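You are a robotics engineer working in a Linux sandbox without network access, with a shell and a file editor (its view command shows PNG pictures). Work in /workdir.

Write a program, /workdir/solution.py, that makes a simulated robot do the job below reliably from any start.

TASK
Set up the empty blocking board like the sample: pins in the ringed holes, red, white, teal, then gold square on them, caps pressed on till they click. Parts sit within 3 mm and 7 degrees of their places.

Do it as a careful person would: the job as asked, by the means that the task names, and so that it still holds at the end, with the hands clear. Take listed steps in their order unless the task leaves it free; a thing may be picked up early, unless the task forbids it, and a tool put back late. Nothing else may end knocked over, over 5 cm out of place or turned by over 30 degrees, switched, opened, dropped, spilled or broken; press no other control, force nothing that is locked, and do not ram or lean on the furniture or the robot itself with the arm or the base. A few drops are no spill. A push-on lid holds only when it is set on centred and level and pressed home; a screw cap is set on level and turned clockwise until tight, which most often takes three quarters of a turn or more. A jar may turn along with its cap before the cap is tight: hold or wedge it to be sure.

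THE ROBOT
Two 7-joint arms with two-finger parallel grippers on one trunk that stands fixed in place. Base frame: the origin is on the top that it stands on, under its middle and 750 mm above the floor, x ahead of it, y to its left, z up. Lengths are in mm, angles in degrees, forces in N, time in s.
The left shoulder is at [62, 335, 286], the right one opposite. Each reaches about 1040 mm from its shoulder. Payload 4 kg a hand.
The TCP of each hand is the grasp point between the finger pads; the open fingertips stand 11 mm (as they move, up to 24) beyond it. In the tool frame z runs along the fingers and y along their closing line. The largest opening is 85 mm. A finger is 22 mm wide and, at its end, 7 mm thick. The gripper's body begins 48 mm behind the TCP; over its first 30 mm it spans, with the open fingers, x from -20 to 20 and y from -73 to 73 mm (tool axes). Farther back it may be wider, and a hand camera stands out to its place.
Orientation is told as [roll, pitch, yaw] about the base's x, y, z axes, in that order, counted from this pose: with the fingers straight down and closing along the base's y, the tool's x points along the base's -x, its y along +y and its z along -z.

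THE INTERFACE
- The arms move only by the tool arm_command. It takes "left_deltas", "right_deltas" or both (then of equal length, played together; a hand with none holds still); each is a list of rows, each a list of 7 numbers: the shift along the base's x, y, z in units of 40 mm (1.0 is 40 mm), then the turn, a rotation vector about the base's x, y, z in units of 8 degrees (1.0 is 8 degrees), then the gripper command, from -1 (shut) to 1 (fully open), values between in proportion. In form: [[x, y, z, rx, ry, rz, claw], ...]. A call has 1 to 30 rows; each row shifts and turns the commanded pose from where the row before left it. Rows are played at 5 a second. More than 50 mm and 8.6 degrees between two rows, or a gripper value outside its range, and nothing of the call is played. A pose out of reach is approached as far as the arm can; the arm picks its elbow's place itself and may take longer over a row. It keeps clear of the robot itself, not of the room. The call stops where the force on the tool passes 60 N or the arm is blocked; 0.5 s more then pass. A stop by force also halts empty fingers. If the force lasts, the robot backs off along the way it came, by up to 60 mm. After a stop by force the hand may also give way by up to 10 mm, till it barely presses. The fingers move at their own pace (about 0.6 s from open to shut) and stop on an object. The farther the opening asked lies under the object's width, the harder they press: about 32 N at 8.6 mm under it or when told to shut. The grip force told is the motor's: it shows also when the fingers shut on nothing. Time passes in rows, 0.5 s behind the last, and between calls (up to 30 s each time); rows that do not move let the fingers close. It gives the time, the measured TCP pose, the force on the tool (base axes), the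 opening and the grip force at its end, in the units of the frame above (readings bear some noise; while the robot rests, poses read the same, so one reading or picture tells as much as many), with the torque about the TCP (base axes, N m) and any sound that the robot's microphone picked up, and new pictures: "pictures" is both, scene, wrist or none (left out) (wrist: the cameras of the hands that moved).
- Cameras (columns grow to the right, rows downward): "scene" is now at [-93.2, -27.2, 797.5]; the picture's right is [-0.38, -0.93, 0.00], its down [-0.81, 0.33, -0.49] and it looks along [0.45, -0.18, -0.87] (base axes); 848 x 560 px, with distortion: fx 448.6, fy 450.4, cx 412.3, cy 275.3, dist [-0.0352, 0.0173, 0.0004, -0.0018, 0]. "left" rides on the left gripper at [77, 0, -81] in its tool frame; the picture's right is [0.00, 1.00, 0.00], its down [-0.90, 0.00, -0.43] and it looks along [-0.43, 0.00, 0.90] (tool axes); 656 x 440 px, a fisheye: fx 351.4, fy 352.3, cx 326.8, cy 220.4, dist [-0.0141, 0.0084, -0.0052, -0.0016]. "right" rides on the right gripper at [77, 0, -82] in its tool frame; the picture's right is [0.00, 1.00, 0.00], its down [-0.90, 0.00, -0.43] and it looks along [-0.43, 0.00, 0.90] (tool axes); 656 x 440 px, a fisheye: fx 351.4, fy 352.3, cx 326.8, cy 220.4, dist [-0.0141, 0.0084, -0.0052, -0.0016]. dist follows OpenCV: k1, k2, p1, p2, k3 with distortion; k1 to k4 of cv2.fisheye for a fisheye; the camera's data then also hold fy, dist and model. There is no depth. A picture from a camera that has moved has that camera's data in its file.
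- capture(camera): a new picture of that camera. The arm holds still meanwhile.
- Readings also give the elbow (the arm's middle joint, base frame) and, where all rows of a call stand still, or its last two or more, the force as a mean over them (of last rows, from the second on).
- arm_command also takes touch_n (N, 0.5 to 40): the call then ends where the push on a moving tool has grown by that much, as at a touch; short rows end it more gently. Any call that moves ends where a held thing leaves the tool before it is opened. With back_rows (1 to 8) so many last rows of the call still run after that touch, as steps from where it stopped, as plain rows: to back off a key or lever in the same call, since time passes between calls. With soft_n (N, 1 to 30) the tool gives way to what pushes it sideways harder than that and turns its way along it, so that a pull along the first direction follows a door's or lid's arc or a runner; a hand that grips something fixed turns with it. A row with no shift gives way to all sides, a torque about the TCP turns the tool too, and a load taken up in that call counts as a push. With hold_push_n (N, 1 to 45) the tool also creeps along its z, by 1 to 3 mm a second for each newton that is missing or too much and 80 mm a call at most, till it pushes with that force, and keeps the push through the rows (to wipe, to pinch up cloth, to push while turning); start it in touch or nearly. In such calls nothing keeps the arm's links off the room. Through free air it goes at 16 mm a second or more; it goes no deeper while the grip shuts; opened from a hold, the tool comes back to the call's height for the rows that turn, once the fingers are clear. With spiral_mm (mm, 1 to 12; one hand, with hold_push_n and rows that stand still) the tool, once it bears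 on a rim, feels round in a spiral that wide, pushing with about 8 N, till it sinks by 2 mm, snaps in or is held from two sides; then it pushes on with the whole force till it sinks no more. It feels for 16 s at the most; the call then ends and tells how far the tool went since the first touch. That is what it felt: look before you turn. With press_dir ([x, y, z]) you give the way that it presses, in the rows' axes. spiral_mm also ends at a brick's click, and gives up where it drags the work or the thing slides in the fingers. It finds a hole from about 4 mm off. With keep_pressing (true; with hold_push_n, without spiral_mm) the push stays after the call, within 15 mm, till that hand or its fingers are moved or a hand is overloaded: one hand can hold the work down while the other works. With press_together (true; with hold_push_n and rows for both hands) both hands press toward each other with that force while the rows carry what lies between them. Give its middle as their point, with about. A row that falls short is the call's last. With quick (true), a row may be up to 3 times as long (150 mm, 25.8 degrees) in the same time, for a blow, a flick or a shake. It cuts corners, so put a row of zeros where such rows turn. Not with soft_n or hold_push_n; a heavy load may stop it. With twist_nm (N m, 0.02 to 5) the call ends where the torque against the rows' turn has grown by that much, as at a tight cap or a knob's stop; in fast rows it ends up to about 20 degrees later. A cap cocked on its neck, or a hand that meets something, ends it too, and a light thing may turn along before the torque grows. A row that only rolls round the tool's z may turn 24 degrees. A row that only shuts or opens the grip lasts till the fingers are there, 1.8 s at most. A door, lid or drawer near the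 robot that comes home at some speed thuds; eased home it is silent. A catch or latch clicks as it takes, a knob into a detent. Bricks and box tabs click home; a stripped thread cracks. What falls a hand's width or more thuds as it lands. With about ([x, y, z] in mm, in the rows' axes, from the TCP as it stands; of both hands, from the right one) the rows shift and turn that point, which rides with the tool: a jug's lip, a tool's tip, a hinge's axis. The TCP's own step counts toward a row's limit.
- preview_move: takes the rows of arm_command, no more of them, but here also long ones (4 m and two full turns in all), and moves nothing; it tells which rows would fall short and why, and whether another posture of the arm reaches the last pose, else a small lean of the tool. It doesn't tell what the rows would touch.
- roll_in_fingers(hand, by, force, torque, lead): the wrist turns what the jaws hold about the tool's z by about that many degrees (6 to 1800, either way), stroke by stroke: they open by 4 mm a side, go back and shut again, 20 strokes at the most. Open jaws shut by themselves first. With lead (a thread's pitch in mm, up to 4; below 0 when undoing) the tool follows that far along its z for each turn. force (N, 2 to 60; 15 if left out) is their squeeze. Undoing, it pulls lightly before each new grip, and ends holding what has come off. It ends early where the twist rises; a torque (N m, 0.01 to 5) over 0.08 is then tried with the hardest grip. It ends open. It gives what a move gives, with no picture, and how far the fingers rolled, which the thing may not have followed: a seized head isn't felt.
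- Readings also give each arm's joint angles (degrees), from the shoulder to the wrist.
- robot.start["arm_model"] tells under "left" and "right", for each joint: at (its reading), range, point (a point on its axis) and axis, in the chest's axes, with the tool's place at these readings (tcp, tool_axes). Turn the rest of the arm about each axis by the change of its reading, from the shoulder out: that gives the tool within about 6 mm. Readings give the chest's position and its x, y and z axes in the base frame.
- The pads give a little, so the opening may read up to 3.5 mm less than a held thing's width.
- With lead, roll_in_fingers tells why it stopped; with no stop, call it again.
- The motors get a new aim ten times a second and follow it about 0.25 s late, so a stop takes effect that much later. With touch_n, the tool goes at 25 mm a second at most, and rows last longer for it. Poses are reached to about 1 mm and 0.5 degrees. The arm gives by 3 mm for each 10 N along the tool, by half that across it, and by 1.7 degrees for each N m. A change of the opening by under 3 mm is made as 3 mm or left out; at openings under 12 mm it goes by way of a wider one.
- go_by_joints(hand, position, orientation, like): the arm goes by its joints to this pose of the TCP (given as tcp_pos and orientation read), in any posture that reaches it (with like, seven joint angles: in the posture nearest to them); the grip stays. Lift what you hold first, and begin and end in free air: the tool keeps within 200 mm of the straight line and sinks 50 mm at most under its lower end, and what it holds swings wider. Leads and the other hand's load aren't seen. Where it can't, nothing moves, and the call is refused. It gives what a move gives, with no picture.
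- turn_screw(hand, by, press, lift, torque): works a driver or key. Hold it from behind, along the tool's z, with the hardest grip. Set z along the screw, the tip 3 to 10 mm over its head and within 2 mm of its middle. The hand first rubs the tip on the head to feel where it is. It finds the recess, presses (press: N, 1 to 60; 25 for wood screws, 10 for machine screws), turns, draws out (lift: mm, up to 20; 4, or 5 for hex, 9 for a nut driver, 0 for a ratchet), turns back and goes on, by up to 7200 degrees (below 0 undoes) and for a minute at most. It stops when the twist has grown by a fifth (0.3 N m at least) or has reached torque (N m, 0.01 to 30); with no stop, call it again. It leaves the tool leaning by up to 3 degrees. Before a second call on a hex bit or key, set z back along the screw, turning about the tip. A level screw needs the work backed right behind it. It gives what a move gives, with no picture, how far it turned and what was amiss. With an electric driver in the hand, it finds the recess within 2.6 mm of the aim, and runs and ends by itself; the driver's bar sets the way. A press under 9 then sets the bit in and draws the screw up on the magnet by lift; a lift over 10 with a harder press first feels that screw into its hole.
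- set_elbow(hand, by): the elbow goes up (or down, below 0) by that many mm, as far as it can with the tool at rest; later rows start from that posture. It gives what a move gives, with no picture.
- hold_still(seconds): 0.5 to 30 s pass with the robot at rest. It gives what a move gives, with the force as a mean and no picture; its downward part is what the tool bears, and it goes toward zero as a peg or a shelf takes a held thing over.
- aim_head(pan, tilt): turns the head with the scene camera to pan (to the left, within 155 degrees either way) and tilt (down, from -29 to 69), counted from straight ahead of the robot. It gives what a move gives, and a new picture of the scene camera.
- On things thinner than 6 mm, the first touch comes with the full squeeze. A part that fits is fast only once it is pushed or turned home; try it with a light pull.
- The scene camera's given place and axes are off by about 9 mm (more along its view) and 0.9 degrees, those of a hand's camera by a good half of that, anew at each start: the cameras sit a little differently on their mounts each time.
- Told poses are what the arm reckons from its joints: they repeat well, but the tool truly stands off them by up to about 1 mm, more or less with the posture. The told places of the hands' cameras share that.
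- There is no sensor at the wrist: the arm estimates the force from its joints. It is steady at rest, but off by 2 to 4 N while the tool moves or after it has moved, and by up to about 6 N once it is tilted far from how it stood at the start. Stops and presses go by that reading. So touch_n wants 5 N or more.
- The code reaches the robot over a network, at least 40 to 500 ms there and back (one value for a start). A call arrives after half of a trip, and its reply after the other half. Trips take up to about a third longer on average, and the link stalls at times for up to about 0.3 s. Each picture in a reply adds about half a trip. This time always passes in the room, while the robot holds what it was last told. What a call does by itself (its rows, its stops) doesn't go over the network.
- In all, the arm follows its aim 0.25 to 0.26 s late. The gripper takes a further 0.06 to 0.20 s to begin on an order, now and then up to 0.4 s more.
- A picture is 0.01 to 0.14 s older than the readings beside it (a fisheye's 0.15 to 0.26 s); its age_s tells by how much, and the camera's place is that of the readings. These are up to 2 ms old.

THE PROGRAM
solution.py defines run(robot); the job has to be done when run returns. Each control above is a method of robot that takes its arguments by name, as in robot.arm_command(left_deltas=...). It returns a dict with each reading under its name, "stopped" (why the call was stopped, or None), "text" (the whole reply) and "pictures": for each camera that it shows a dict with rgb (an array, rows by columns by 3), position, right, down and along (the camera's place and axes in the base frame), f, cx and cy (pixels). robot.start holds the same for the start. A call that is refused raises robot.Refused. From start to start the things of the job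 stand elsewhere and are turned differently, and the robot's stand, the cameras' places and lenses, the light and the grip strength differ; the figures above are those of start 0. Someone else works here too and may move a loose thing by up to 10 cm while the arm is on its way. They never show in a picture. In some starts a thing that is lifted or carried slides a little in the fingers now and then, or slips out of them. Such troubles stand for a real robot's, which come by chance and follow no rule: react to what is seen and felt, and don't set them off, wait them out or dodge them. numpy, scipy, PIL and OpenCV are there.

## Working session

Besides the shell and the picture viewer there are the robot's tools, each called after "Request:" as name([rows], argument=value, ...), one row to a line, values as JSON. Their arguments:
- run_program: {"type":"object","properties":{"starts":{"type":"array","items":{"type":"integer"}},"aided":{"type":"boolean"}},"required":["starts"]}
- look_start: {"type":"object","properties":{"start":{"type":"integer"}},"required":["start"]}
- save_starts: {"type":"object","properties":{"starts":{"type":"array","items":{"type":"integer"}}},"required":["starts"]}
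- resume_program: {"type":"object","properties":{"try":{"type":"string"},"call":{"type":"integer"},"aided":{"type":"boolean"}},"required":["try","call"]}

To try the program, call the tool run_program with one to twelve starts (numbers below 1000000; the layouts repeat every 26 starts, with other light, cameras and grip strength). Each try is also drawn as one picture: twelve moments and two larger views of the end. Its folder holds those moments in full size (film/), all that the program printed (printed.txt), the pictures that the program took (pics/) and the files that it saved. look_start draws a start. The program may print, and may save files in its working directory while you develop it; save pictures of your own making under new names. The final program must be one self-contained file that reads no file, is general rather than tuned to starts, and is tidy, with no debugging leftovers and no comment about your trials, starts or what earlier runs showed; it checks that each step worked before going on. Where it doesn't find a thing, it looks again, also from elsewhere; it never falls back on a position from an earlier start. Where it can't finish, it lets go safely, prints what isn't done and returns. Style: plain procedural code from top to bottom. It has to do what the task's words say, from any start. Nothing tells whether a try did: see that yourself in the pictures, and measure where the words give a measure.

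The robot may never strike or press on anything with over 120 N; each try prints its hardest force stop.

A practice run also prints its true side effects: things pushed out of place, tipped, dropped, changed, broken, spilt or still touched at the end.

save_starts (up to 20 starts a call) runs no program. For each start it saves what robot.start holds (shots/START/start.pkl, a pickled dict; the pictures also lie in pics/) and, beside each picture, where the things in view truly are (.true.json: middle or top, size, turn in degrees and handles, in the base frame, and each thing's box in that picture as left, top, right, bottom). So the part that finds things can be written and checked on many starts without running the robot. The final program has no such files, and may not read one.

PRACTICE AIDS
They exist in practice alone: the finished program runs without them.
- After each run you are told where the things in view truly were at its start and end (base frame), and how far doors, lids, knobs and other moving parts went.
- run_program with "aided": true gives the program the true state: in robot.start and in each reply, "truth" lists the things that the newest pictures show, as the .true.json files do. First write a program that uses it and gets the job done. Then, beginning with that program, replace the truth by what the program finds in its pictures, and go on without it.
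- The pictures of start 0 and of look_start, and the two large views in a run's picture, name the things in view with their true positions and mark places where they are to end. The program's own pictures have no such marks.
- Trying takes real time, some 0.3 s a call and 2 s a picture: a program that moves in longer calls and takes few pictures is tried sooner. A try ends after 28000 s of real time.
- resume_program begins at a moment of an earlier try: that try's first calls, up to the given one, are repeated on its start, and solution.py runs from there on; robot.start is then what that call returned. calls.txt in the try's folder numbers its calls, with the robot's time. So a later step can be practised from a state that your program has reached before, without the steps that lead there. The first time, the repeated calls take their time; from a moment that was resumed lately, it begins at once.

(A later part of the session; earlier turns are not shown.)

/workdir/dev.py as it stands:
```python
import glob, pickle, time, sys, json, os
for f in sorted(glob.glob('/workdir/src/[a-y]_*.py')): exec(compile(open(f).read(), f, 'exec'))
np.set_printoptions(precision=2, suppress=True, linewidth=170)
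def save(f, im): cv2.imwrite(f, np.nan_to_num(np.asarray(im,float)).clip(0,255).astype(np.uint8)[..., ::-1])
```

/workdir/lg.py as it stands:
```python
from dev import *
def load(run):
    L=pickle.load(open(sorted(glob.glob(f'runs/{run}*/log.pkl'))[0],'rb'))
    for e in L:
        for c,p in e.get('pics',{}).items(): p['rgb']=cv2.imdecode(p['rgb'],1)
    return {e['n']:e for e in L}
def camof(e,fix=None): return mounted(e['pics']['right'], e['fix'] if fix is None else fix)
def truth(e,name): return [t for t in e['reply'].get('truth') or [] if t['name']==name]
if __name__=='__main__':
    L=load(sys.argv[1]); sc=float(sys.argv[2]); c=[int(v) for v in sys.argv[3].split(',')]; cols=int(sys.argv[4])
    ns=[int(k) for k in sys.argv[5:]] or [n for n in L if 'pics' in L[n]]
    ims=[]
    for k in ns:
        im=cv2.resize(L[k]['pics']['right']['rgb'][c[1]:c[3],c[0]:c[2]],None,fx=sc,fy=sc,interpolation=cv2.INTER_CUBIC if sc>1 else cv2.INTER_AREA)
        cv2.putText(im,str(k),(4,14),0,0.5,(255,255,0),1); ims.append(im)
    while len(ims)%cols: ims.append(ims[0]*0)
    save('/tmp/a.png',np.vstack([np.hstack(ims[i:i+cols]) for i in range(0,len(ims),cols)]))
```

View /workdir/start0/pics/000_scene.png

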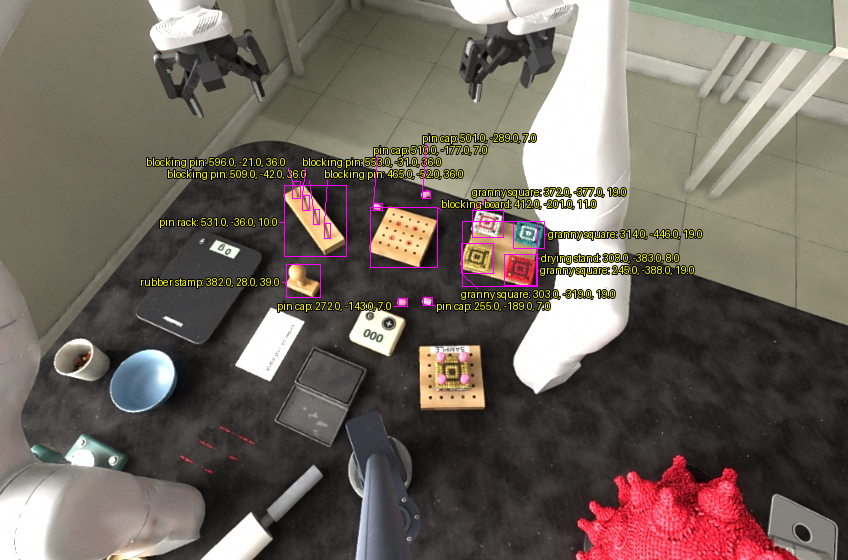

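```bash
cd /workdir && cut -c1-230 runs/013_start4/printed.txt | head -130
```

```text
  #1 park_other_arm t 3.4 [445.2, -441.3, 254.4] [0.0, 0.0, 0.0] F [0.3, 0.4, -0.2] w 85.3 0.0 J [29, 23, 64, 100, -22, 71, -140]   
  #2 take_posture t 9.0 [459.9, -230.4, 279.5] [-0.2, 0.0, 149.9] F [-1.0, 1.4, 0.1] w 85.3 0.0 J [9, 16, -6, 93, 2, 71, -45]   
  #4 lookouts/look_at/travel t 11.5 [437.0, -183.3, 281.0] [0.2, 20.0, 120.1] F [-0.5, 0.9, -0.5] w 85.3 0.1 J [43, 15, 9, 97, 19, 70, -101]   
  #5 capture lookouts/look_at/look
  #7 find_board/look_at/travel t 14.8 [415.3, -166.1, 115.7] [0.1, 15.0, 120.3] F [-0.6, 1.4, -0.1] w 85.3 0.1 J [42, 28, 8, 114, 17, 42, -108]   
  #8 capture find_board/look_at/look
  #9 calibrate/travel t 19.0 [386.9, -108.8, 110.4] [0.0, 4.9, -157.8] F [-0.9, 0.9, -0.2] w 85.3 0.1 J [18, 27, -23, 117, 20, 35, -32]   
  #10 capture calibrate/look
  #11 calibrate/travel t 23.0 [424.5, -216.4, 104.7] [0.1, 25.1, -92.4] F [-0.3, 0.5, 0.2] w 85.3 0.1 J [-45, 48, -65, 120, 33, 34, 52]   
  #12 capture calibrate/look
  #13 calibrate/travel t 25.9 [435.5, -114.0, 180.2] [0.2, -11.7, -97.6] F [-1.1, 1.0, -0.5] w 85.3 0.0 J [8, 38, -46, 92, 34, 74, 19]   
  #14 capture calibrate/look
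  #15 calibrate/travel t 29.5 [411.0, -190.7, 209.3] [0.0, 19.8, -157.6] F [-1.4, 0.7, 0.2] w 85.3 0.0 J [-20, 8, -44, 125, 12, 30, -10]   
  #16 capture calibrate/look
  #17 calibrate/travel t 32.2 [452.2, -265.2, 109.5] [0.0, 5.1, -157.5] F [-1.5, 0.1, 0.4] w 85.3 0.0 J [-15, 29, -32, 116, 25, 36, -10]   
  #18 capture calibrate/look
  #19 calibrate/travel t 36.6 [392.1, -146.8, 105.0] [0.1, 38.2, 132.6] F [-0.5, 1.1, 0.0] w 85.3 0.0 J [86, 41, 41, 119, 21, 36, -117]   
  #20 capture calibrate/look
  #21 calibrate/travel t 40.2 [438.1, -196.5, 105.3] [0.2, -15.1, 132.6] F [-1.2, 1.2, -0.2] w 85.3 0.0 J [13, 33, 5, 105, -19, 52, -43]   
  #22 capture calibrate/look
calibration [ 2.48 -0.27  9.93 -0.33  0.07 -0.27] [ 424.37 -184.74   21.98   -0.3 ] 0.30265907072555054 7
  #24 find_rack/look_at/travel t 45.2 [578.1, -58.3, 115.1] [-0.1, 23.7, 122.0] F [-0.9, 1.3, 0.3] w 29.6 0.0 J [54, 51, 28, 73, 3, 61, -94]   
  #25 capture find_rack/look_at/look
rack 0.7659842371940613 [596.33 -82.18  20.    30.38] 0.8372093023255814
  #26 set_pin/take_pin/travel t 48.3 [537.7, -116.5, 98.4] [0.0, 0.2, 120.5] F [-1.1, 0.7, 1.0] w 29.6 0.0 J [33, 41, 15, 88, -12, 52, -74]   
  #27 take_pin/close_in/feel t 50.1 [538.0, -116.8, 70.1] [0.0, 0.2, 120.5] F [-0.1, 1.8, -0.2] w 29.6 0.2 J [32, 44, 14, 89, -13, 49, -73]   
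  #28 set_pin/take_pin/grip t 51.2 [538.1, -116.6, 70.2] [0.0, 0.2, 120.5] F [0.0, 2.0, 0.0] w 6.1 21.7 J [32, 44, 14, 89, -13, 49, -73]   
  #29 set_pin/take_pin t 52.5 [537.9, -116.1, 93.8] [0.0, 0.2, 120.5] F [-0.1, 1.5, 0.5] w 6.1 21.5 J [33, 42, 15, 88, -12, 52, -74]   
  #30 set_pin/travel t 55.3 [411.8, -163.8, 147.9] [0.1, 0.2, 120.0] F [-1.1, 0.9, -1.0] w 6.1 21.5 J [38, 23, 16, 111, -8, 47, -77]   
  #31 capture set_pin/look
  #32 set_pin t 57.8 [405.6, -166.2, 94.0] [-0.1, -0.1, 120.0] F [-1.4, 2.5, 1.0] w 6.1 21.2 J [36, 28, 14, 116, -11, 37, -74]   
  #33 set_pin/feel t 61.0 [405.5, -166.3, 72.1] [-0.1, 0.0, 120.0] F [-1.1, 1.7, 0.8] w 6.1 21.7 J [35, 31, 13, 118, -13, 33, -73] stopped in row 12 (right hand): the force on the tool changed by as much as was asked; the  
  #34 set_pin/grip t 62.1 [405.4, -166.3, 72.0] [-0.1, -0.1, 120.0] F [-1.1, 1.8, 0.3] w 19.9 0.0 J [35, 31, 13, 118, -13, 33, -73]   
  #35 set_pin/rise t 63.4 [405.7, -166.8, 114.9] [-0.1, 0.0, 120.0] F [-1.8, 1.3, 0.1] w 19.9 0.0 J [36, 26, 15, 115, -10, 40, -75]   
  #37 find_rack/look_at/travel t 66.1 [580.4, -54.7, 114.9] [-0.4, 23.9, 120.0] F [-0.4, 0.7, 1.1] w 30.0 0.1 J [53, 52, 28, 71, 3, 63, -96]   
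  #38 capture find_rack/look_at/look
rack 0.7651249170303345 [595.76 -82.59  20.    30.36] 0.9767441860465116
  #39 set_pin/take_pin/travel t 69.5 [576.5, -94.1, 98.4] [0.0, 0.1, 120.4] F [-2.3, 2.7, -0.1] w 30.0 0.0 J [32, 46, 14, 77, -12, 58, -76]   
  #40 take_pin/close_in/feel t 71.3 [576.4, -94.4, 69.6] [0.0, 0.1, 120.4] F [-1.8, 1.5, 0.0] w 30.0 0.1 J [32, 49, 14, 78, -12, 54, -75]   
  #41 set_pin/take_pin/grip t 72.7 [577.2, -93.4, 70.3] [0.0, 0.1, 120.4] F [-1.4, 1.8, 0.0] w 6.1 21.5 J [32, 49, 14, 78, -12, 55, -75]   
  #42 set_pin/take_pin t 74.0 [576.8, -94.0, 93.6] [0.0, 0.1, 120.4] F [-2.2, 0.1, -0.6] w 6.1 21.9 J [32, 47, 14, 77, -12, 58, -76]   
  #43 set_pin/travel t 76.9 [412.8, -163.3, 148.9] [0.0, -0.4, 119.9] F [-1.5, 1.0, -0.3] w 6.1 21.4 J [36, 23, 15, 111, -8, 47, -76]   
  #44 capture set_pin/look
  #45 set_pin t 79.6 [444.3, -166.0, 94.2] [0.0, 0.0, 120.0] F [-0.8, 0.7, 0.8] w 6.1 21.3 J [33, 31, 14, 110, -11, 40, -72]   
  #46 set_pin/feel t 81.4 [444.8, -165.5, 87.8] [0.0, 0.0, 120.0] F [-1.3, 0.4, 1.3] w 6.1 20.7 J [33, 32, 14, 110, -11, 39, -72] stopped in row 5 (right hand): the force on the tool changed by as much as was asked; the   
  #47 set_pin/feel_round t 99.7 [445.1, -171.0, 67.9] [-1.1, 0.3, 119.8] F [3.8, 2.2, 8.2] w 6.1 21.6 J [32, 34, 13, 112, -13, 34, -70]   .4]
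right_elbow: [262.9, -212.1, 635.1]
right joints allow a turn about the tool's z of: [150.0, -320.0]
the right tool went since the first touch: [0.7, -5.7, -4.0]
chest position: [0.1, 0.1, 285.9]
chest axes: [[1.0, 0.0, 0.0001], [0.0, 1.0, 0.0], [-0.0001, 0.0, 1.0]]
head pan, tilt: [-33.1, 54.3]
  #48 set_pin/grip t 101.4 [445.0, -170.9, 67.7] [-1.1, 0.3, 119.8] F [-1.0, 1.2, -0.3] w 19.9 0.0 J [32, 34, 13, 112, -13, 34, -70]   
  #49 set_pin/rise t 102.7 [439.1, -172.6, 110.4] [-0.1, 0.3, 119.8] F [-1.9, 1.5, -1.0] w 19.9 0.0 J [34, 29, 15, 110, -10, 42, -73]   
  #50 set_pin/rise t 103.6 [445.5, -170.6, 115.2] [-0.7, -0.1, 120.2] F [-1.4, 2.1, -0.5] w 19.9 0.0 J [33, 29, 15, 109, -11, 43, -72]   
  #52 find_rack/look_at/travel t 106.4 [579.8, -55.3, 114.9] [0.2, 23.8, 120.5] F [-0.8, 1.4, 0.1] w 30.0 0.0 J [53, 52, 27, 70, 3, 63, -96]   
  #53 capture find_rack/look_at/look
rack 0.8159842491149902 [596.08 -82.63  20.    30.38] 0.9767441860465116
  #54 set_pin/take_pin/travel t 109.8 [615.7, -71.1, 97.3] [0.2, -0.1, 120.7] F [-2.0, 2.3, 0.1] w 30.0 0.0 J [31, 52, 14, 64, -12, 65, -76]   
  #55 take_pin/close_in/feel t 111.6 [615.5, -71.2, 70.1] [0.3, -0.2, 120.7] F [-0.9, 1.5, 0.3] w 30.0 0.1 J [31, 54, 14, 66, -13, 62, -76]   
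  #56 set_pin/take_pin/grip t 112.9 [615.6, -71.2, 70.4] [0.2, -0.2, 120.7] F [-1.0, 1.5, 0.5] w 6.1 21.2 J [31, 54, 14, 66, -13, 62, -76]   
  #57 set_pin/take_pin t 114.2 [616.0, -71.4, 94.8] [0.2, -0.1, 120.7] F [-1.7, 1.6, -0.3] w 6.1 21.3 J [31, 52, 14, 64, -12, 65, -76]   
  #58 set_pin/travel t 117.3 [410.9, -163.7, 148.9] [0.1, -0.2, 121.2] F [-1.4, 0.9, 0.1] w 6.1 21.8 J [36, 23, 15, 111, -8, 47, -76]   
  #59 capture set_pin/look
  #61 lookouts/look_at/travel t 121.8 [417.1, -187.8, 280.1] [-0.1, 20.2, -157.4] F [-1.4, 0.3, -2.0] w 6.1 21.5 J [30, -1, 8, 117, -1, 44, 2]   
  #62 capture lookouts/look_at/look
  #64 find_board/look_at/travel t 125.1 [419.2, -193.3, 158.6] [0.1, 15.0, -157.4] F [-1.3, 0.1, -0.5] w 6.1 21.7 J [27, 13, 8, 126, -6, 26, 8]   
  #65 capture find_board/look_at/look
  #66 set_pin/travel t 129.3 [415.3, -167.9, 148.7] [0.1, -0.1, 120.8] F [-1.4, 0.8, 0.3] w 6.1 21.5 J [47, 24, 31, 111, -17, 49, -66]   
  #67 capture set_pin/look
  #68 set_pin t 132.2 [409.9, -209.2, 94.2] [0.1, -0.1, 120.8] F [-1.6, 1.6, 1.1] w 6.1 21.8 J [39, 28, 28, 119, -21, 38, -56]   
  #69 set_pin/feel t 135.3 [410.0, -209.3, 72.2] [0.2, -0.1, 120.8] F [-0.9, 1.5, 1.7] w 6.1 21.5 J [37, 31, 26, 120, -24, 34, -54] stopped in row 12 (right hand): the force on the tool changed by as much as was asked; the  
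  #70 set_pin/grip t 136.8 [410.0, -209.3, 72.1] [0.2, -0.1, 120.8] F [-0.9, 1.9, 1.3] w 19.9 0.2 J [37, 31, 26, 120, -24, 34, -54]   
  #71 set_pin/rise t 138.1 [409.6, -209.1, 115.8] [0.1, -0.1, 120.8] F [-1.3, 0.3, -0.8] w 19.9 0.0 J [41, 26, 29, 118, -19, 41, -59]   
  #73 find_rack/look_at/travel t 140.9 [580.4, -55.8, 115.1] [-0.1, 23.9, 120.3] F [-0.8, 0.7, 0.1] w 30.0 0.1 J [58, 54, 39, 71, -8, 63, -89]   
  #74 capture find_rack/look_at/look
rack 0.7385774850845337 [595.68 -82.75  20.    30.23] 0.9069767441860465
  #75 set_pin/take_pin/travel t 144.0 [654.0, -48.5, 97.9] [-0.1, -0.1, 120.6] F [-2.5, 0.2, 1.2] w 30.0 0.1 J [34, 60, 26, 51, -23, 74, -74]   
  #76 take_pin/close_in/feel t 145.8 [653.8, -48.9, 69.6] [-0.1, -0.1, 120.6] F [-1.9, 1.1, 0.7] w 30.0 0.0 J [34, 61, 25, 52, -23, 70, -73]   
  #77 set_pin/take_pin/grip t 147.1 [653.9, -48.9, 69.9] [-0.1, -0.1, 120.6] F [-1.9, 1.3, 1.0] w 6.1 21.3 J [34, 61, 25, 52, -23, 70, -73]   
  #78 set_pin/take_pin t 148.5 [654.2, -48.7, 94.1] [-0.1, 0.0, 120.6] F [-2.5, 1.3, -0.5] w 6.1 21.5 J [34, 60, 25, 51, -23, 73, -74]   
  #79 set_pin/travel t 151.8 [415.5, -168.3, 147.8] [0.2, 0.0, 120.1] F [-0.9, 1.2, -0.2] w 6.1 21.6 J [46, 24, 29, 111, -16, 48, -68]   
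  #80 capture set_pin/look
  #81 set_pin t 154.7 [447.6, -206.8, 94.1] [0.2, 0.0, 120.1] F [-1.3, 0.9, -0.8] w 6.1 21.9 J [36, 32, 26, 112, -21, 41, -57]   
  #82 set_pin/feel t 157.7 [447.9, -206.9, 71.9] [0.2, 0.0, 120.1] F [-0.9, 1.6, 0.8] w 6.1 21.1 J [35, 34, 24, 113, -22, 38, -56] stopped in row 12 (right hand): the force on the tool changed by as much as was asked; the  
  #83 set_pin/grip t 158.8 [447.9, -207.0, 71.8] [0.2, 0.0, 120.1] F [-0.9, 1.5, 0.3] w 19.9 0.1 J [35, 34, 24, 113, -22, 38, -56]   
  #84 set_pin/rise t 160.2 [447.3, -206.7, 114.8] [0.1, 0.0, 120.2] F [-1.3, 1.1, 0.2] w 19.9 0.0 J [37, 29, 27, 111, -19, 44, -59]   
  #86 find_square/look_at/travel t 169.2 [214.4, -345.3, 114.8] [-0.2, 20.0, 29.9] F [-1.9, 2.0, 0.2] w 68.5 0.0 J [59, 26, 67, 140, -16, 46, -128]   
  #87 capture find_square/look_at/look
  #88 preview take_square/best_plan/reachable right hand would fall short: row 3, 4, 5, 6, 7, 8, 9, 10, 11, 16, 17, 18, 19, 20 (row 3: joint 4, 7 at its end (1 is at the shoulder); short by 2.0 mm and 10.0 degrees; another posture
  #89 preview take_square/best_plan/reachable right hand would fall short: row 3, 4, 5, 6, 7, 8, 9, 10, 11, 16, 17, 18, 19, 20 (row 3: joint 4, 7 at its end (1 is at the shoulder); short by 3.0 mm and 8.0 degrees; another posture 
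  #91 lay_square/take_square/travel t 173.2 [195.6, -353.8, 61.5] [-0.1, 43.9, 61.0] F [-1.4, 1.9, 1.5] w 68.5 0.0 J [68, 52, 48, 138, -14, 42, -126]   
  #92 capture lay_square/take_square/look
  #93 take_square/close_in/feel t 175.1 [195.6, -353.5, 38.7] [-0.1, 44.0, 61.0] F [-0.4, 2.1, 1.5] w 68.5 0.1 J [66, 55, 45, 137, -17, 38, -125]   
  #94 lay_square/take_square/grip t 176.9 [195.5, -353.4, 38.8] [-0.1, 43.9, 61.0] F [-0.4, 2.1, 1.3] w 56.1 22.9 J [66, 55, 45, 137, -17, 38, -125]   
  #95 lay_square/take_square t 178.1 [195.6, -353.6, 58.7] [-0.1, 43.9, 60.9] F [-1.1, 2.2, 0.9] w 56.1 23.0 J [68, 52, 48, 138, -15, 41, -126]   
  #96 lay_square/travel t 181.0 [411.8, -106.9, 122.0] [0.3, 44.1, 91.6] F [0.0, 1.3, 1.2] w 0.0 18.7 J [76, 58, 47, 82, -4, 80, -123] stopped in row 11 (right hand): the held thing left the tool; the commanded pose is now th  
Trying again: the arm was stopped on its way.
  #98 find_square/look_at/travel t 184.3 [213.3, -345.1, 114.9] [0.0, 19.8, 31.7] F [-1.9, 1.3, 1.9] w 68.5 0.1 J [60, 26, 68, 141, -16, 46, -126]   
  #99 capture find_square/look_at/look
  #101 lookouts/look_at/travel t 192.9 [184.2, -357.4, 280.3] [0.0, 19.8, 169.8] F [-1.0, 1.2, -1.3] w 68.5 0.0 J [48, -47, 6, 137, 21, 78, -56]   
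  #102 capture lookouts/look_at/look
  #104 find_square/look_at/travel t 201.6 [366.4, -132.4, 115.1] [0.1, 20.2, 169.6] F [-0.5, -0.7, 0.1] w 68.5 0.1 J [53, 20, 7, 131, 40, 23, -93]   
  #105 capture find_square/look_at/look
  #107 lay_square/take_square/travel t 205.7 [389.0, -141.8, 66.3] [-0.2, 20.2, -126.6] F [-2.4, -0.2, -1.3] w 68.5 0.0 J [5, 30, -21, 135, 51, -1, -19]   
  #108 capture lay_square/take_square/look
  #109 take_square/close_in/feel t 207.7 [388.4, -141.1, 44.5] [-0.3, 20.2, -126.6] F [-1.2, 0.6, -0.6] w 68.5 0.1 J [16, 32, -7, 136, 54, -9, -22]   
  #110 lay_square/take_square/grip t 209.5 [388.4, -140.8, 45.0] [-0.4, 19.8, -126.6] F [-1.4, 1.7, 1.7] w 56.7 22.9 J [15, 32, -8, 136, 54, -8, -22]   
  #111 lay_square/take_square t 210.6 [388.7, -140.6, 64.6] [0.2, 19.8, -126.4] F [-0.9, 1.1, -1.3] w 56.7 22.6 J [7, 30, -19, 135, 56, -1, -25]   
  #112 lay_square/travel t 213.7 [429.9, -255.7, 109.9] [0.2, 20.0, -87.1] F [-2.0, 0.5, -0.1] w 56.7 22.8 J [-49, 52, -72, 116, 42, 47, 50]   
  #113 capture lay_square/look
  #115 lookouts/look_at/travel t 217.6 [420.7, -192.1, 280.3] [0.0, 20.0, -158.0] F [-0.5, 0.6, 0.2] w 56.7 22.5 J [-55, 5, -79, 114, 8, 45, -6]   
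  #116 capture lookouts/look_at/look
  #118 find_board/look_at/travel t 221.1 [443.6, -201.0, 122.7] [-0.1, 14.8, -158.6] F [-1.6, 1.3, -1.3] w 56.7 22.7 J [-16, 27, -44, 124, 45, 27, -40]   
  #119 capture find_board/look_at/look
  #121 find_board/look_at/travel t 223.9 [346.5, -154.1, 122.2] [-0.1, 14.8, -158.6] F [-1.1, 0.3, -1.5] w 56.7 22.6 J [2, 19, -39, 135, 46, 22, -59]   
  #122 capture find_board/look_at/look
  #123 lay_square/travel t 227.7 [420.5, -262.1, 110.1] [-0.1, 20.0, -89.7] F [-1.3, -0.2, -0.6] w 56.7 22.1 J [-53, 59, -81, 118, 52, 52, 39]   
  #124 capture lay_square/look
in hand [-0.26 -2.65  0.78 -4.59] 0.6963000996535947
  #125 lay_square t 230.2 [420.5, -196.9, 99.5] [-0.1, 20.0, -89.7] F [-1.1, 1.2, 0.5] w 56.7 22.1 J [-41, 57, -77, 119, 54, 47, 28]   
  #126 lay_square/feel t 232.2 [420.6, -196.6, 91.6] [0.2, 20.4, -89.6] F [-0.9, 0.7, 0.1] w 56.7 22.2 J [-41, 58, -76, 119, 56, 45, 28] stopped in row 6 (right hand): the force on the tool changed by as much as was asked; the   
Trying again: the red square did not go over the pins.
  #127 get_clear/rise t 233.4 [420.7, -197.5, 122.7] [0.0, 19.9, -89.6] F [-1.6, 0.7, -1.8] w 56.7 22.3 J [-43, 55, -80, 117, 51, 50, 30]   
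  #128 lay_square/travel t 235.3 [420.7, -262.1, 110.5] [0.0, 19.9, -89.7] F [-0.9, -0.1, 0.1] w 56.7 22.2 J [-53, 59, -81, 118, 52, 53, 39]   
  #129 capture lay_square/look
in hand [-0.57 -3.1  -1.95 -3.81] 0.6970005668578491
  #130 lay_square t 237.9 [420.5, -196.6, 98.8] [0.0, 19.9, -89.7] F [-2.0, 1.2, -0.7] w 56.7 22.1 J [-41, 57, -77, 119, 54, 46, 28]   
  #131 lay_square/feel t 240.1 [420.8, -197.0, 90.4] [0.0, 20.0, -89.7] F [-2.6, 1.0, -0.2] w 56.7 21.5 J [-41, 58, -75, 119, 56, 45, 28] stopped in row 6 (right hand): the force on the tool changed by as much as was asked; the   
Trying again: the red square did not go over the pins.
```

```bash
cd /workdir && grep -v capture runs/013_start5/printed.txt | cut -c1-330 | head -16; echo; python3 - <<'E'
import pickle, numpy as np
np.set_printoptions(precision=3,suppress=True)
s=pickle.load(open('shots/0/start.pkl','rb'))
m=s['arm_model']['right']
print(m if not isinstance(m,dict) else m.keys())
for k,v in m.items():
    if isinstance(v,list) and isinstance(v[0],dict):
        for j in v: print(j)
    else: print(k,v)
E
```

```text
  #1 park_other_arm t 2.6 [411.2, -355.0, 269.4] [0.1, 0.0, 0.0] F [-0.3, 0.1, 0.2] w 85.1 0.0 J [59, 26, 90, 106, -27, 76, -142]   
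  #2 take_posture t 8.2 [460.5, -230.3, 280.0] [0.1, 0.0, 149.9] F [0.0, -1.6, -0.7] w 85.1 0.2 J [8, 16, -8, 93, 2, 71, -46]   
  #4 lookouts/look_at/travel t 10.6 [436.2, -183.5, 280.4] [-0.3, 20.0, 119.9] F [-0.7, -0.2, -0.9] w 85.1 0.1 J [43, 15, 9, 98, 19, 70, -102]   
  #7 find_board/look_at/travel t 13.8 [358.2, -162.4, 115.3] [0.0, 15.3, 119.9] F [0.2, -0.3, 0.1] w 85.1 0.1 J [48, 24, 7, 121, 19, 40, -117]   
  #9 calibrate/travel t 17.8 [326.1, -104.6, 110.0] [-0.2, 5.1, -152.7] F [0.3, -0.2, 0.4] w 85.1 0.1 J [22, 23, -25, 125, 21, 31, -35]   
  #11 calibrate/travel t 21.5 [369.2, -211.3, 105.3] [0.1, 24.8, -87.7] F [-1.7, 0.9, 0.6] w 85.1 0.0 J [-48, 46, -69, 128, 36, 32, 50]   
  #13 calibrate/travel t 24.3 [371.4, -99.4, 179.9] [0.1, -12.1, -92.8] F [-2.4, 0.1, 1.1] w 85.1 0.1 J [10, 34, -51, 100, 34, 72, 14]   
  #15 calibrate/travel t 27.7 [354.0, -185.1, 209.0] [0.3, 20.1, -152.8] F [-0.8, 0.4, 0.8] w 85.1 0.1 J [-32, -2, -56, 132, -5, 29, 8]   
  #17 calibrate/travel t 30.4 [404.0, -255.5, 109.6] [-0.1, 5.1, -152.7] F [0.4, -1.0, -0.2] w 85.1 0.0 J [-16, 25, -34, 124, 25, 32, -9]   
  #19 calibrate/travel t 34.9 [329.1, -141.3, 105.3] [0.1, 37.9, 137.3] F [-1.0, 0.3, 0.7] w 85.1 0.1 J [97, 38, 41, 127, 23, 35, -123]   
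  #21 calibrate/travel t 38.5 [386.8, -196.2, 105.1] [-0.1, -15.1, 137.1] F [-0.7, 0.9, 0.7] w 85.1 0.2 J [9, 29, -3, 114, -15, 47, -44]   
calibration [ 1.91  6.78  1.01 -0.17  0.14  0.54] [ 363.53 -173.3    22.04  -84.18] 0.3695873914012107 5
  #24 lookouts/look_at/travel t 42.5 [436.5, -183.1, 279.9] [-0.3, 20.0, 119.5] F [0.4, 0.6, 1.4] w 29.7 0.0 J [58, 16, 28, 98, 14, 68, -96]   
  #27 find_rack/look_at/travel t 46.9 [303.9, 65.6, 115.0] [0.3, 23.7, 126.1] F [-1.0, -1.6, 0.0] w 29.9 0.1 J [82, 43, 18, 88, 9, 64, -126]   
  #30 lookouts/look_at/travel t 52.0 [507.1, -5.4, 280.3] [0.0, 20.2, -120.0] F [0.5, 0.1, -0.2] w 29.7 0.1 J [-3, 33, -56, 86, 25, 56, 6]   
  #33 lookouts/look_at/travel t 57.5 [285.6, -344.2, 280.6] [0.1, 20.2, 130.1] F [-0.3, 0.3, -0.8] w 29.9 0.0 J [-30, -21, -34, 128, 5, 58, -56]   

dict_keys(['at', 'range', 'point', 'axis', 'slides', 'tcp', 'tool_axes'])
at [51.27, 22.12, 84.39, 95.86, -22.2, 82.45, -144.25]
range [[-175.0, 175.0], [-126.0, 126.0], [-175.0, 175.0], [2.0, 145.0], [-175.0, 175.0], [-117.0, 117.0], [-175.0, 175.0]]
point [[60.0, -330.0, -128.3], [64.2, -333.4, 0.0], [118.7, -275.6, 194.9], [171.5, -208.8, 387.4], [342.4, -324.5, 357.7], [427.7, -385.7, 343.8], [427.8, -385.6, 176.4]]
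axis [[0.0, 0.0, 1.0], [-0.7801, 0.6257, 0.0], [-0.2356, -0.2938, -0.9264], [0.5006, 0.7804, -0.3748], [-0.8046, 0.5791, 0.1312], [0.5842, 0.8116, -0.0002], [0.0, 0.0003, 1.0]]
slides [False, False, False, False, False, False, False]
tcp [427.8, -385.7, 34.3]
tool_axes [[-1.0, -0.0002, 0.0], [-0.0002, 1.0, -0.0003], [0.0, -0.0003, -1.0]]
```

```bash
cd /workdir && for s in 2 7 8; do echo == $s; n=$(grep -n "Trying again: no way" runs/013_start$s/printed.txt | head -1 | cut -d: -f1); head -$n runs/013_start$s/printed.txt | grep -v capture | grep -v "preview" | tail -7 | cut -c1-200;  head -$n runs/013_start$s/printed.txt | grep preview | tail -2 | cut -c1-330; done
```

```text
== 2
  #150 lay_square/take_square/travel t 295.0 [279.1, -279.7, 61.1] [-0.3, 20.1, 63.1] F [-1.4, -1.2, 0.6] w 68.8 0.0 J [31, 30, 3, 133, 18, 35, -161]   
  #151 lay_square/take_square/travel t 299.6 [279.8, -280.0, 61.1] [0.0, 19.9, -81.4] F [0.6, -1.2, -0.3] w 68.8 0.0 J [27, 36, 56, 145, -65, 52, -175]   
  #152 lay_square/take_square/travel t 300.6 [280.6, -280.3, 61.1] [0.0, 19.9, -81.8] F [0.7, -0.9, -0.4] w 68.8 0.0 J [27, 36, 56, 145, -66, 52, -175]   
Trying again: the arm fell short.
  #153 get_clear/rise t 302.1 [280.7, -279.7, 115.6] [0.1, 19.7, -81.8] F [-1.4, -0.4, 0.1] w 68.8 0.1 J [46, 45, 93, 142, -55, 78, -175]   
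  #155 find_square/look_at/travel t 304.1 [280.9, -306.1, 116.0] [0.1, 19.9, -81.8] F [0.4, 0.9, 1.6] w 68.8 0.1 J [40, 48, 94, 141, -53, 80, -169]   
Trying again: no way was found to reach the place.
  #169 preview take_square/best_plan/reachable right hand would fall short: row 2, 3, 4, 5, 6, 7, 8, 9 (row 2: the arm would meet the robot's body; short by 1.0 mm and 11.0 degrees; another posture of the arm reaches the last pose)
  #170 preview take_square/best_plan/reachable right hand would fall short: row 1, 2, 3, 4, 5, 6, 7, 8 (row 1: the arm would meet the robot's body; short by 2.0 mm and 11.0 degrees; another posture of the arm reaches the last pose)
== 7
  #189 take_cap/lay_on_rack/put_on_rack t 329.6 [512.8, 0.8, 65.4] [0.1, 0.0, -58.4] F [-0.7, 0.4, 0.1] w 23.5 0.1 J [36, 48, -1, 80, 1, 52, 85]   
  #190 fit_cap_on_pin/take_cap t 335.9 [505.5, 27.0, 62.1] [-0.1, 14.9, 106.7] F [-1.4, -0.5, 0.4] w 23.5 0.0 J [70, 64, 56, 70, -36, 71, -93]   
  #191 fit_cap_on_pin/take_cap t 340.1 [504.4, 27.0, 61.5] [-0.1, 14.8, 4.6] F [1.2, -0.5, 0.6] w 23.5 0.2 J [61, 86, 100, 61, -90, 115, -175]   
  #192 fit_cap_on_pin/take_cap t 341.0 [504.4, 27.1, 61.8] [0.0, 14.9, 4.6] F [1.2, -0.7, 0.6] w 23.5 0.1 J [61, 86, 100, 61, -90, 115, -175]   
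Trying again: the arm fell short.
  #193 get_clear/rise t 342.6 [502.5, 25.5, 114.9] [0.4, 14.6, 4.8] F [1.3, -1.7, 0.8] w 23.5 0.1 J [61, 80, 99, 60, -86, 118, -175]   
Trying again: no way was found to reach the place.
  #206 preview look_at/best_plan/reachable right hand would fall short: row 1, 2, 3, 4 (row 1: joint 6, 7 at its end (1 is at the shoulder); short by 21.0 mm and 24.0 degrees; another posture of the arm reaches the last pose)
  #207 preview look_at/best_plan/reachable right hand would fall short: row 1, 2, 3 (row 1: joint 6, 7 at its end (1 is at the shoulder); short by 13.0 mm and 21.0 degrees; another posture of the arm reaches the last pose)
== 8
  #114 lay_square/take_square/travel t 211.4 [310.8, -373.0, 60.6] [0.0, 10.0, -67.4] F [0.6, -1.1, 0.8] w 69.2 0.0 J [-18, 26, 2, 135, -19, 27, 150]   
  #115 lay_square/take_square/travel t 216.8 [310.2, -371.8, 60.0] [-0.1, 10.1, 100.3] F [-0.5, -0.4, 0.2] w 69.2 0.1 J [-39, 94, -114, 142, 72, 118, 176]   
  #116 lay_square/take_square/travel t 217.6 [309.3, -371.4, 61.2] [-0.1, 10.2, 100.8] F [0.0, 1.5, -0.1] w 69.2 0.1 J [-39, 93, -114, 142, 72, 117, 176]   
Trying again: the arm fell short.
  #117 get_clear/rise t 218.9 [309.0, -370.2, 114.4] [-0.3, 10.2, 100.7] F [-0.4, 0.5, -0.1] w 69.2 0.0 J [-39, 86, -122, 138, 62, 117, 176]   
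  #119 find_square/look_at/travel t 220.7 [307.1, -346.5, 114.1] [-0.1, 20.2, 100.8] F [0.6, 0.2, 0.1] w 69.2 0.0 J [-28, 74, -107, 138, 63, 109, 168]   
Trying again: no way was found to reach the place.
  #133 preview take_square/best_plan/reachable right hand would fall short: row 1, 2, 3, 4, 5, 6, 7, 8, 9, 10, 11 (row 1: joint 6, 7 at its end (1 is at the shoulder); short by 23.0 mm and 0.0 degrees; another posture of the arm reaches the last pose)
  #134 preview take_square/best_plan/reachable right hand would fall short: row 14, 15 (row 14: joint 6, 7 at its end (1 is at the shoulder); short by 31.0 mm and 0.0 degrees; another posture of the arm reaches the last pose)
```

```bash
cd /workdir && cut -c1-250 runs/013_start5/printed.txt | sed -n '24,60p'; python3 - <<'E'
from lg import *
L=load('013_start5')
for t in L[25]['reply']['truth']: print(t['name'], t.get('middle'), t.get('turn'))
E
python3 lg.py 013_start5 0.75 0,0,656,440 2 5 25 28 31
```

```text
  #27 find_rack/look_at/travel t 46.9 [303.9, 65.6, 115.0] [0.3, 23.7, 126.1] F [-1.0, -1.6, 0.0] w 29.9 0.1 J [82, 43, 18, 88, 9, 64, -126]   
  #28 capture find_rack/look_at/look
  #30 lookouts/look_at/travel t 52.0 [507.1, -5.4, 280.3] [0.0, 20.2, -120.0] F [0.5, 0.1, -0.2] w 29.7 0.1 J [-3, 33, -56, 86, 25, 56, 6]   
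  #31 capture lookouts/look_at/look
  #33 lookouts/look_at/travel t 57.5 [285.6, -344.2, 280.6] [0.1, 20.2, 130.1] F [-0.3, 0.3, -0.8] w 29.9 0.0 J [-30, -21, -34, 128, 5, 58, -56]   
  #34 capture lookouts/look_at/look
  #36 lookouts/look_at/travel t 61.8 [613.5, -217.4, 280.4] [0.1, 19.8, 159.6] F [0.8, -1.1, 0.3] w 29.9 0.1 J [-10, 33, -48, 81, 43, 68, -65]   
  #37 capture lookouts/look_at/look
  #39 lookouts/look_at/travel t 66.4 [293.7, -62.4, 280.6] [-0.1, 20.1, -160.1] F [-0.4, 0.7, -0.9] w 29.9 0.1 J [-23, -5, -76, 116, 8, 48, -38]   
  #40 capture lookouts/look_at/look
  #42 find_rack/look_at/travel t 71.6 [430.5, 176.7, 114.5] [0.2, 24.1, -169.9] F [0.2, 0.3, 0.8] w 29.9 0.0 J [44, 50, -35, 82, 60, 56, -92]   
  #43 capture find_rack/look_at/look
Trying again: the rack was not found.
  #44 get_clear/rise t 73.4 [430.5, 176.7, 114.5] [0.2, 24.1, -169.9] F [0.1, 0.0, 0.7] w 29.9 0.1 J [44, 50, -35, 82, 60, 56, -92]   
  #46 find_rack/look_at/travel t 77.2 [430.5, 176.7, 114.5] [0.2, 24.1, -169.9] F [0.1, 0.1, 1.0] w 29.9 0.1 J [44, 50, -35, 82, 60, 56, -92]   
  #47 capture find_rack/look_at/look
  #49 lookouts/look_at/travel t 81.7 [435.5, -183.7, 280.3] [-0.2, 19.9, 119.9] F [-1.6, 0.2, -0.2] w 29.9 0.0 J [15, 18, -28, 97, 29, 74, -112]   
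  #50 capture lookouts/look_at/look
  #52 find_rack/look_at/travel t 86.0 [299.0, 62.2, 115.4] [-0.1, 24.2, 126.1] F [-0.5, 0.6, -0.6] w 29.9 0.1 J [55, 46, -29, 87, 39, 74, -152]   
  #53 capture find_rack/look_at/look
  #55 lookouts/look_at/travel t 91.1 [506.7, -6.6, 280.6] [-0.3, 19.9, -120.3] F [0.5, 2.5, -1.5] w 29.9 0.1 J [-10, 42, -76, 85, 43, 64, -7]   
  #56 capture lookouts/look_at/look
  #58 lookouts/look_at/travel t 96.7 [284.9, -344.5, 280.4] [0.1, 20.1, 130.0] F [0.0, -0.9, 0.3] w 29.9 0.1 J [-98, 23, -138, 128, 37, 74, -104]   
  #59 capture lookouts/look_at/look
  #60 preview look_at/best_plan/reachable right hand would fall short: row 1, 2, 3, 4 (row 1: the arm would meet the robot's body; short by 10.0 mm and 1.0 degrees; another posture of the arm reaches the last pose)
  #61 preview look_at/best_plan/reachable right hand would fall short: row 1, 2, 3, 4 (row 1: the arm would meet the robot's body; short by 12.0 mm and 1.0 degrees; another posture of the arm reaches the last pose)
  #62 preview look_at/best_plan/reachable right hand would fall short: row 1, 2, 3, 4 (row 1: the arm would meet the robot's body; short by 8.0 mm and 1.0 degrees; another posture of the arm reaches the last pose)
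  #63 preview look_at/best_plan/reachable right hand would fall short: row 1, 2, 3, 4 (row 1: joint 4 at its end (1 is at the shoulder); short by 47.0 mm and 6.0 degrees; another posture of the arm reaches the last pose)
  #64 preview look_at/best_plan/reachable right hand would fall short: row 1, 2, 3 (row 1: the arm would meet the robot's body; short by 43.0 mm and 4.0 degrees; another posture of the arm reaches the last pose)
  #65 preview look_at/best_plan/reachable right hand would fall short: row 1, 2, 3, 4 (row 1: joint 4 at its end (1 is at the shoulder); short by 48.0 mm and 8.0 degrees; another posture of the arm reaches the last pose)
  #66 preview look_at/best_plan/reachable right hand would fall short: row 1, 2, 3 (row 1: the arm would meet the robot's body; short by 38.0 mm and 3.0 degrees; another posture of the arm reaches the last pose)
  #67 preview look_at/best_plan/reachable right hand would fall short: row 1, 2, 3, 4 (row 1: the arm would meet the robot's body; short by 10.0 mm and 1.0 degrees; another posture of the arm reaches the last pose)
  #68 preview look_at/best_plan/reachable right hand would fall short: row 1, 2, 3 (row 1: joint 4 at its end (1 is at the shoulder); short by 29.0 mm and 1.0 degrees; another posture of the arm reaches the last pose)
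  #69 preview look_at/best_plan/reachable right hand would fall short: row 1, 2, 3, 4 (row 1: the arm would meet the robot's body; short by 11.0 mm and 1.0 degrees; another posture of the arm reaches the last pose)
  #70 preview look_at/best_plan/reachable right hand would fall short: row 1, 2, 3, 4 (row 1: the arm would meet the robot's body; short by 6.0 mm and 1.0 degrees; another posture of the arm reaches the last pose)
  #71 preview look_at/best_plan/reachable right hand would fall short: row 1, 2, 3, 4 (row 1: the arm would meet the robot's body; short by 9.0 mm and 1.0 degrees; another posture of the arm reaches the last pose)
  #72 preview look_at/best_plan/reachable right hand would fall short: row 2, 3, 4 (row 2: the arm would meet the robot's body; short by 59.0 mm and 10.0 degrees; another posture of the arm reaches the last pose)
blocking board None None
blocking pin None None
blocking pin None None
blocking pin None None
blocking pin None None
granny square None None
granny square None None
granny square None None
granny square None None
pin cap None None
pin cap None None
pin cap None None
pin cap None None
press lever None None
pin rack None None
zero key None None
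```

View /tmp/a.png

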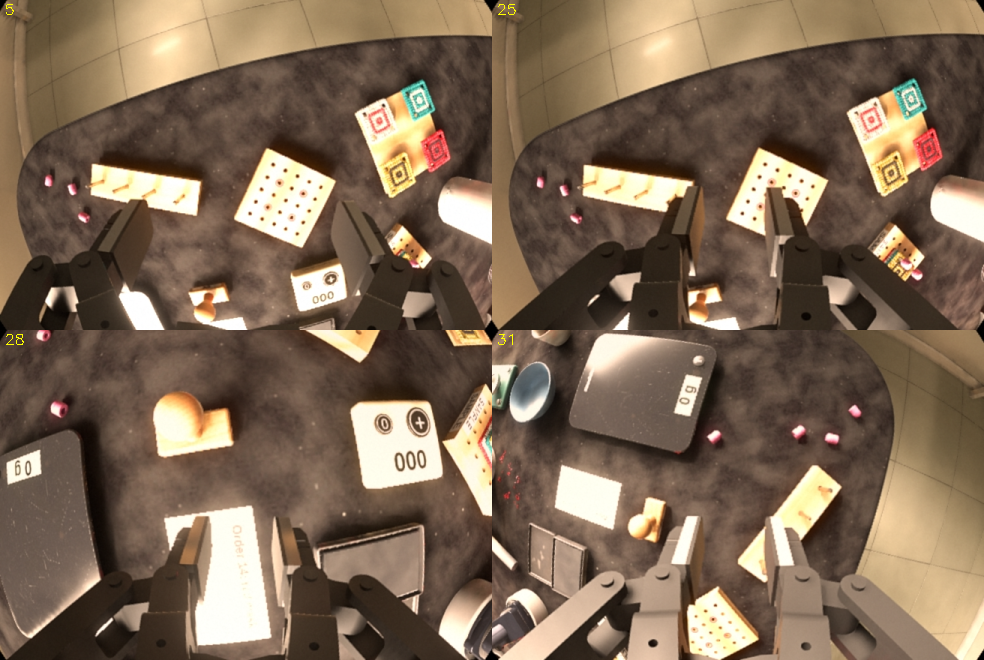

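```bash
cd /workdir && cat dev.py | head -40; python3 - <<'E'
from lg import *
L=load('013_start4')
for t in L[124]['reply']['truth']: print(t)
E
```

```text
import glob, pickle, time, sys, json, os
for f in sorted(glob.glob('/workdir/src/[a-y]_*.py')): exec(compile(open(f).read(), f, 'exec'))
np.set_printoptions(precision=2, suppress=True, linewidth=170)
def save(f, im): cv2.imwrite(f, np.nan_to_num(np.asarray(im,float)).clip(0,255).astype(np.uint8)[..., ::-1])
{'name': 'blocking board', 'centre': [421.0, -195.0, 11.0], 'size': [110.0, 110.0, 22.0], 'yaw': 90.0, 'tilt': 0, 'foot_top_z': [0.0, 22.0]}
{'name': 'blocking pin', 'centre': [402.0, -176.0, 38.0], 'size': [6.0, 6.0, 64.0], 'yaw': 34.0, 'tilt': 0, 'foot_top_z': [6.0, 70.0]}
{'name': 'blocking pin', 'centre': [440.0, -176.0, 38.0], 'size': [6.0, 6.0, 64.0], 'yaw': 34.0, 'tilt': 0, 'foot_top_z': [6.0, 70.0]}
{'name': 'blocking pin', 'centre': [402.0, -213.0, 38.0], 'size': [6.0, 6.0, 64.0], 'yaw': 0.0, 'tilt': 0, 'foot_top_z': [6.0, 70.0]}
{'name': 'blocking pin', 'centre': [440.0, -213.0, 38.0], 'size': [6.0, 6.0, 64.0], 'yaw': 29.0, 'tilt': 0, 'foot_top_z': [6.0, 70.0]}
{'name': 'granny square', 'centre': [421.0, -262.0, 91.0], 'size': [56.0, 56.0, 6.0], 'yaw': 87.0, 'tilt': 4, 'foot_top_z': [85.0, 96.0]}
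{'name': 'granny square', 'centre': [315.0, -322.0, 19.0], 'size': [56.0, 56.0, 6.0], 'yaw': 61.0, 'tilt': 0, 'foot_top_z': [16.0, 22.0]}
{'name': 'granny square', 'centre': [271.0, -401.0, 19.0], 'size': [56.0, 56.0, 6.0], 'yaw': 61.0, 'tilt': 0, 'foot_top_z': [16.0, 22.0]}
{'name': 'granny square', 'centre': [236.0, -279.0, 19.0], 'size': [56.0, 56.0, 6.0], 'yaw': 61.0, 'tilt': 0, 'foot_top_z': [16.0, 22.0]}
{'name': 'pin cap', 'centre': [423.0, -37.0, 7.0], 'size': [14.0, 14.0, 17.0], 'yaw': -92.0, 'tilt': 90, 'foot_top_z': [0.0, 14.0]}
{'name': 'pin cap', 'centre': [348.0, -61.0, 7.0], 'size': [14.0, 14.0, 17.0], 'yaw': -72.0, 'tilt': 90, 'foot_top_z': [0.0, 14.0]}
{'name': 'pin cap', 'centre': [451.0, -304.0, 7.0], 'size': [14.0, 14.0, 17.0], 'yaw': 133.0, 'tilt': 90, 'foot_top_z': [0.0, 14.0]}
{'name': 'pin cap', 'centre': [537.0, -254.0, 7.0], 'size': [14.0, 14.0, 17.0], 'yaw': -92.0, 'tilt': 90, 'foot_top_z': [0.0, 14.0]}
{'name': 'drying stand', 'centre': [254.0, -340.0, 8.0], 'size': [140.0, 140.0, 16.0], 'yaw': 61.0, 'tilt': 0, 'foot_top_z': [0.0, 16.0]}
{'name': 'count key', 'centre': [232.0, -100.0, 25.0], 'handles': [[232.0, -100.0, 27.0]], 'moves': 'slides', 'axis': [0.0, 0.0, -1.0], 'now': -0.0, 'shut_open': [0.0, 2.0]}
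{'name': 'zero key', 'centre': [260.0, -72.0, 25.0], 'handles': [[260.0, -72.0, 27.0]], 'moves': 'slides', 'axis': [0.0, 0.0, -1.0], 'now': -0.0, 'shut_open': [0.0, 2.0]}
```

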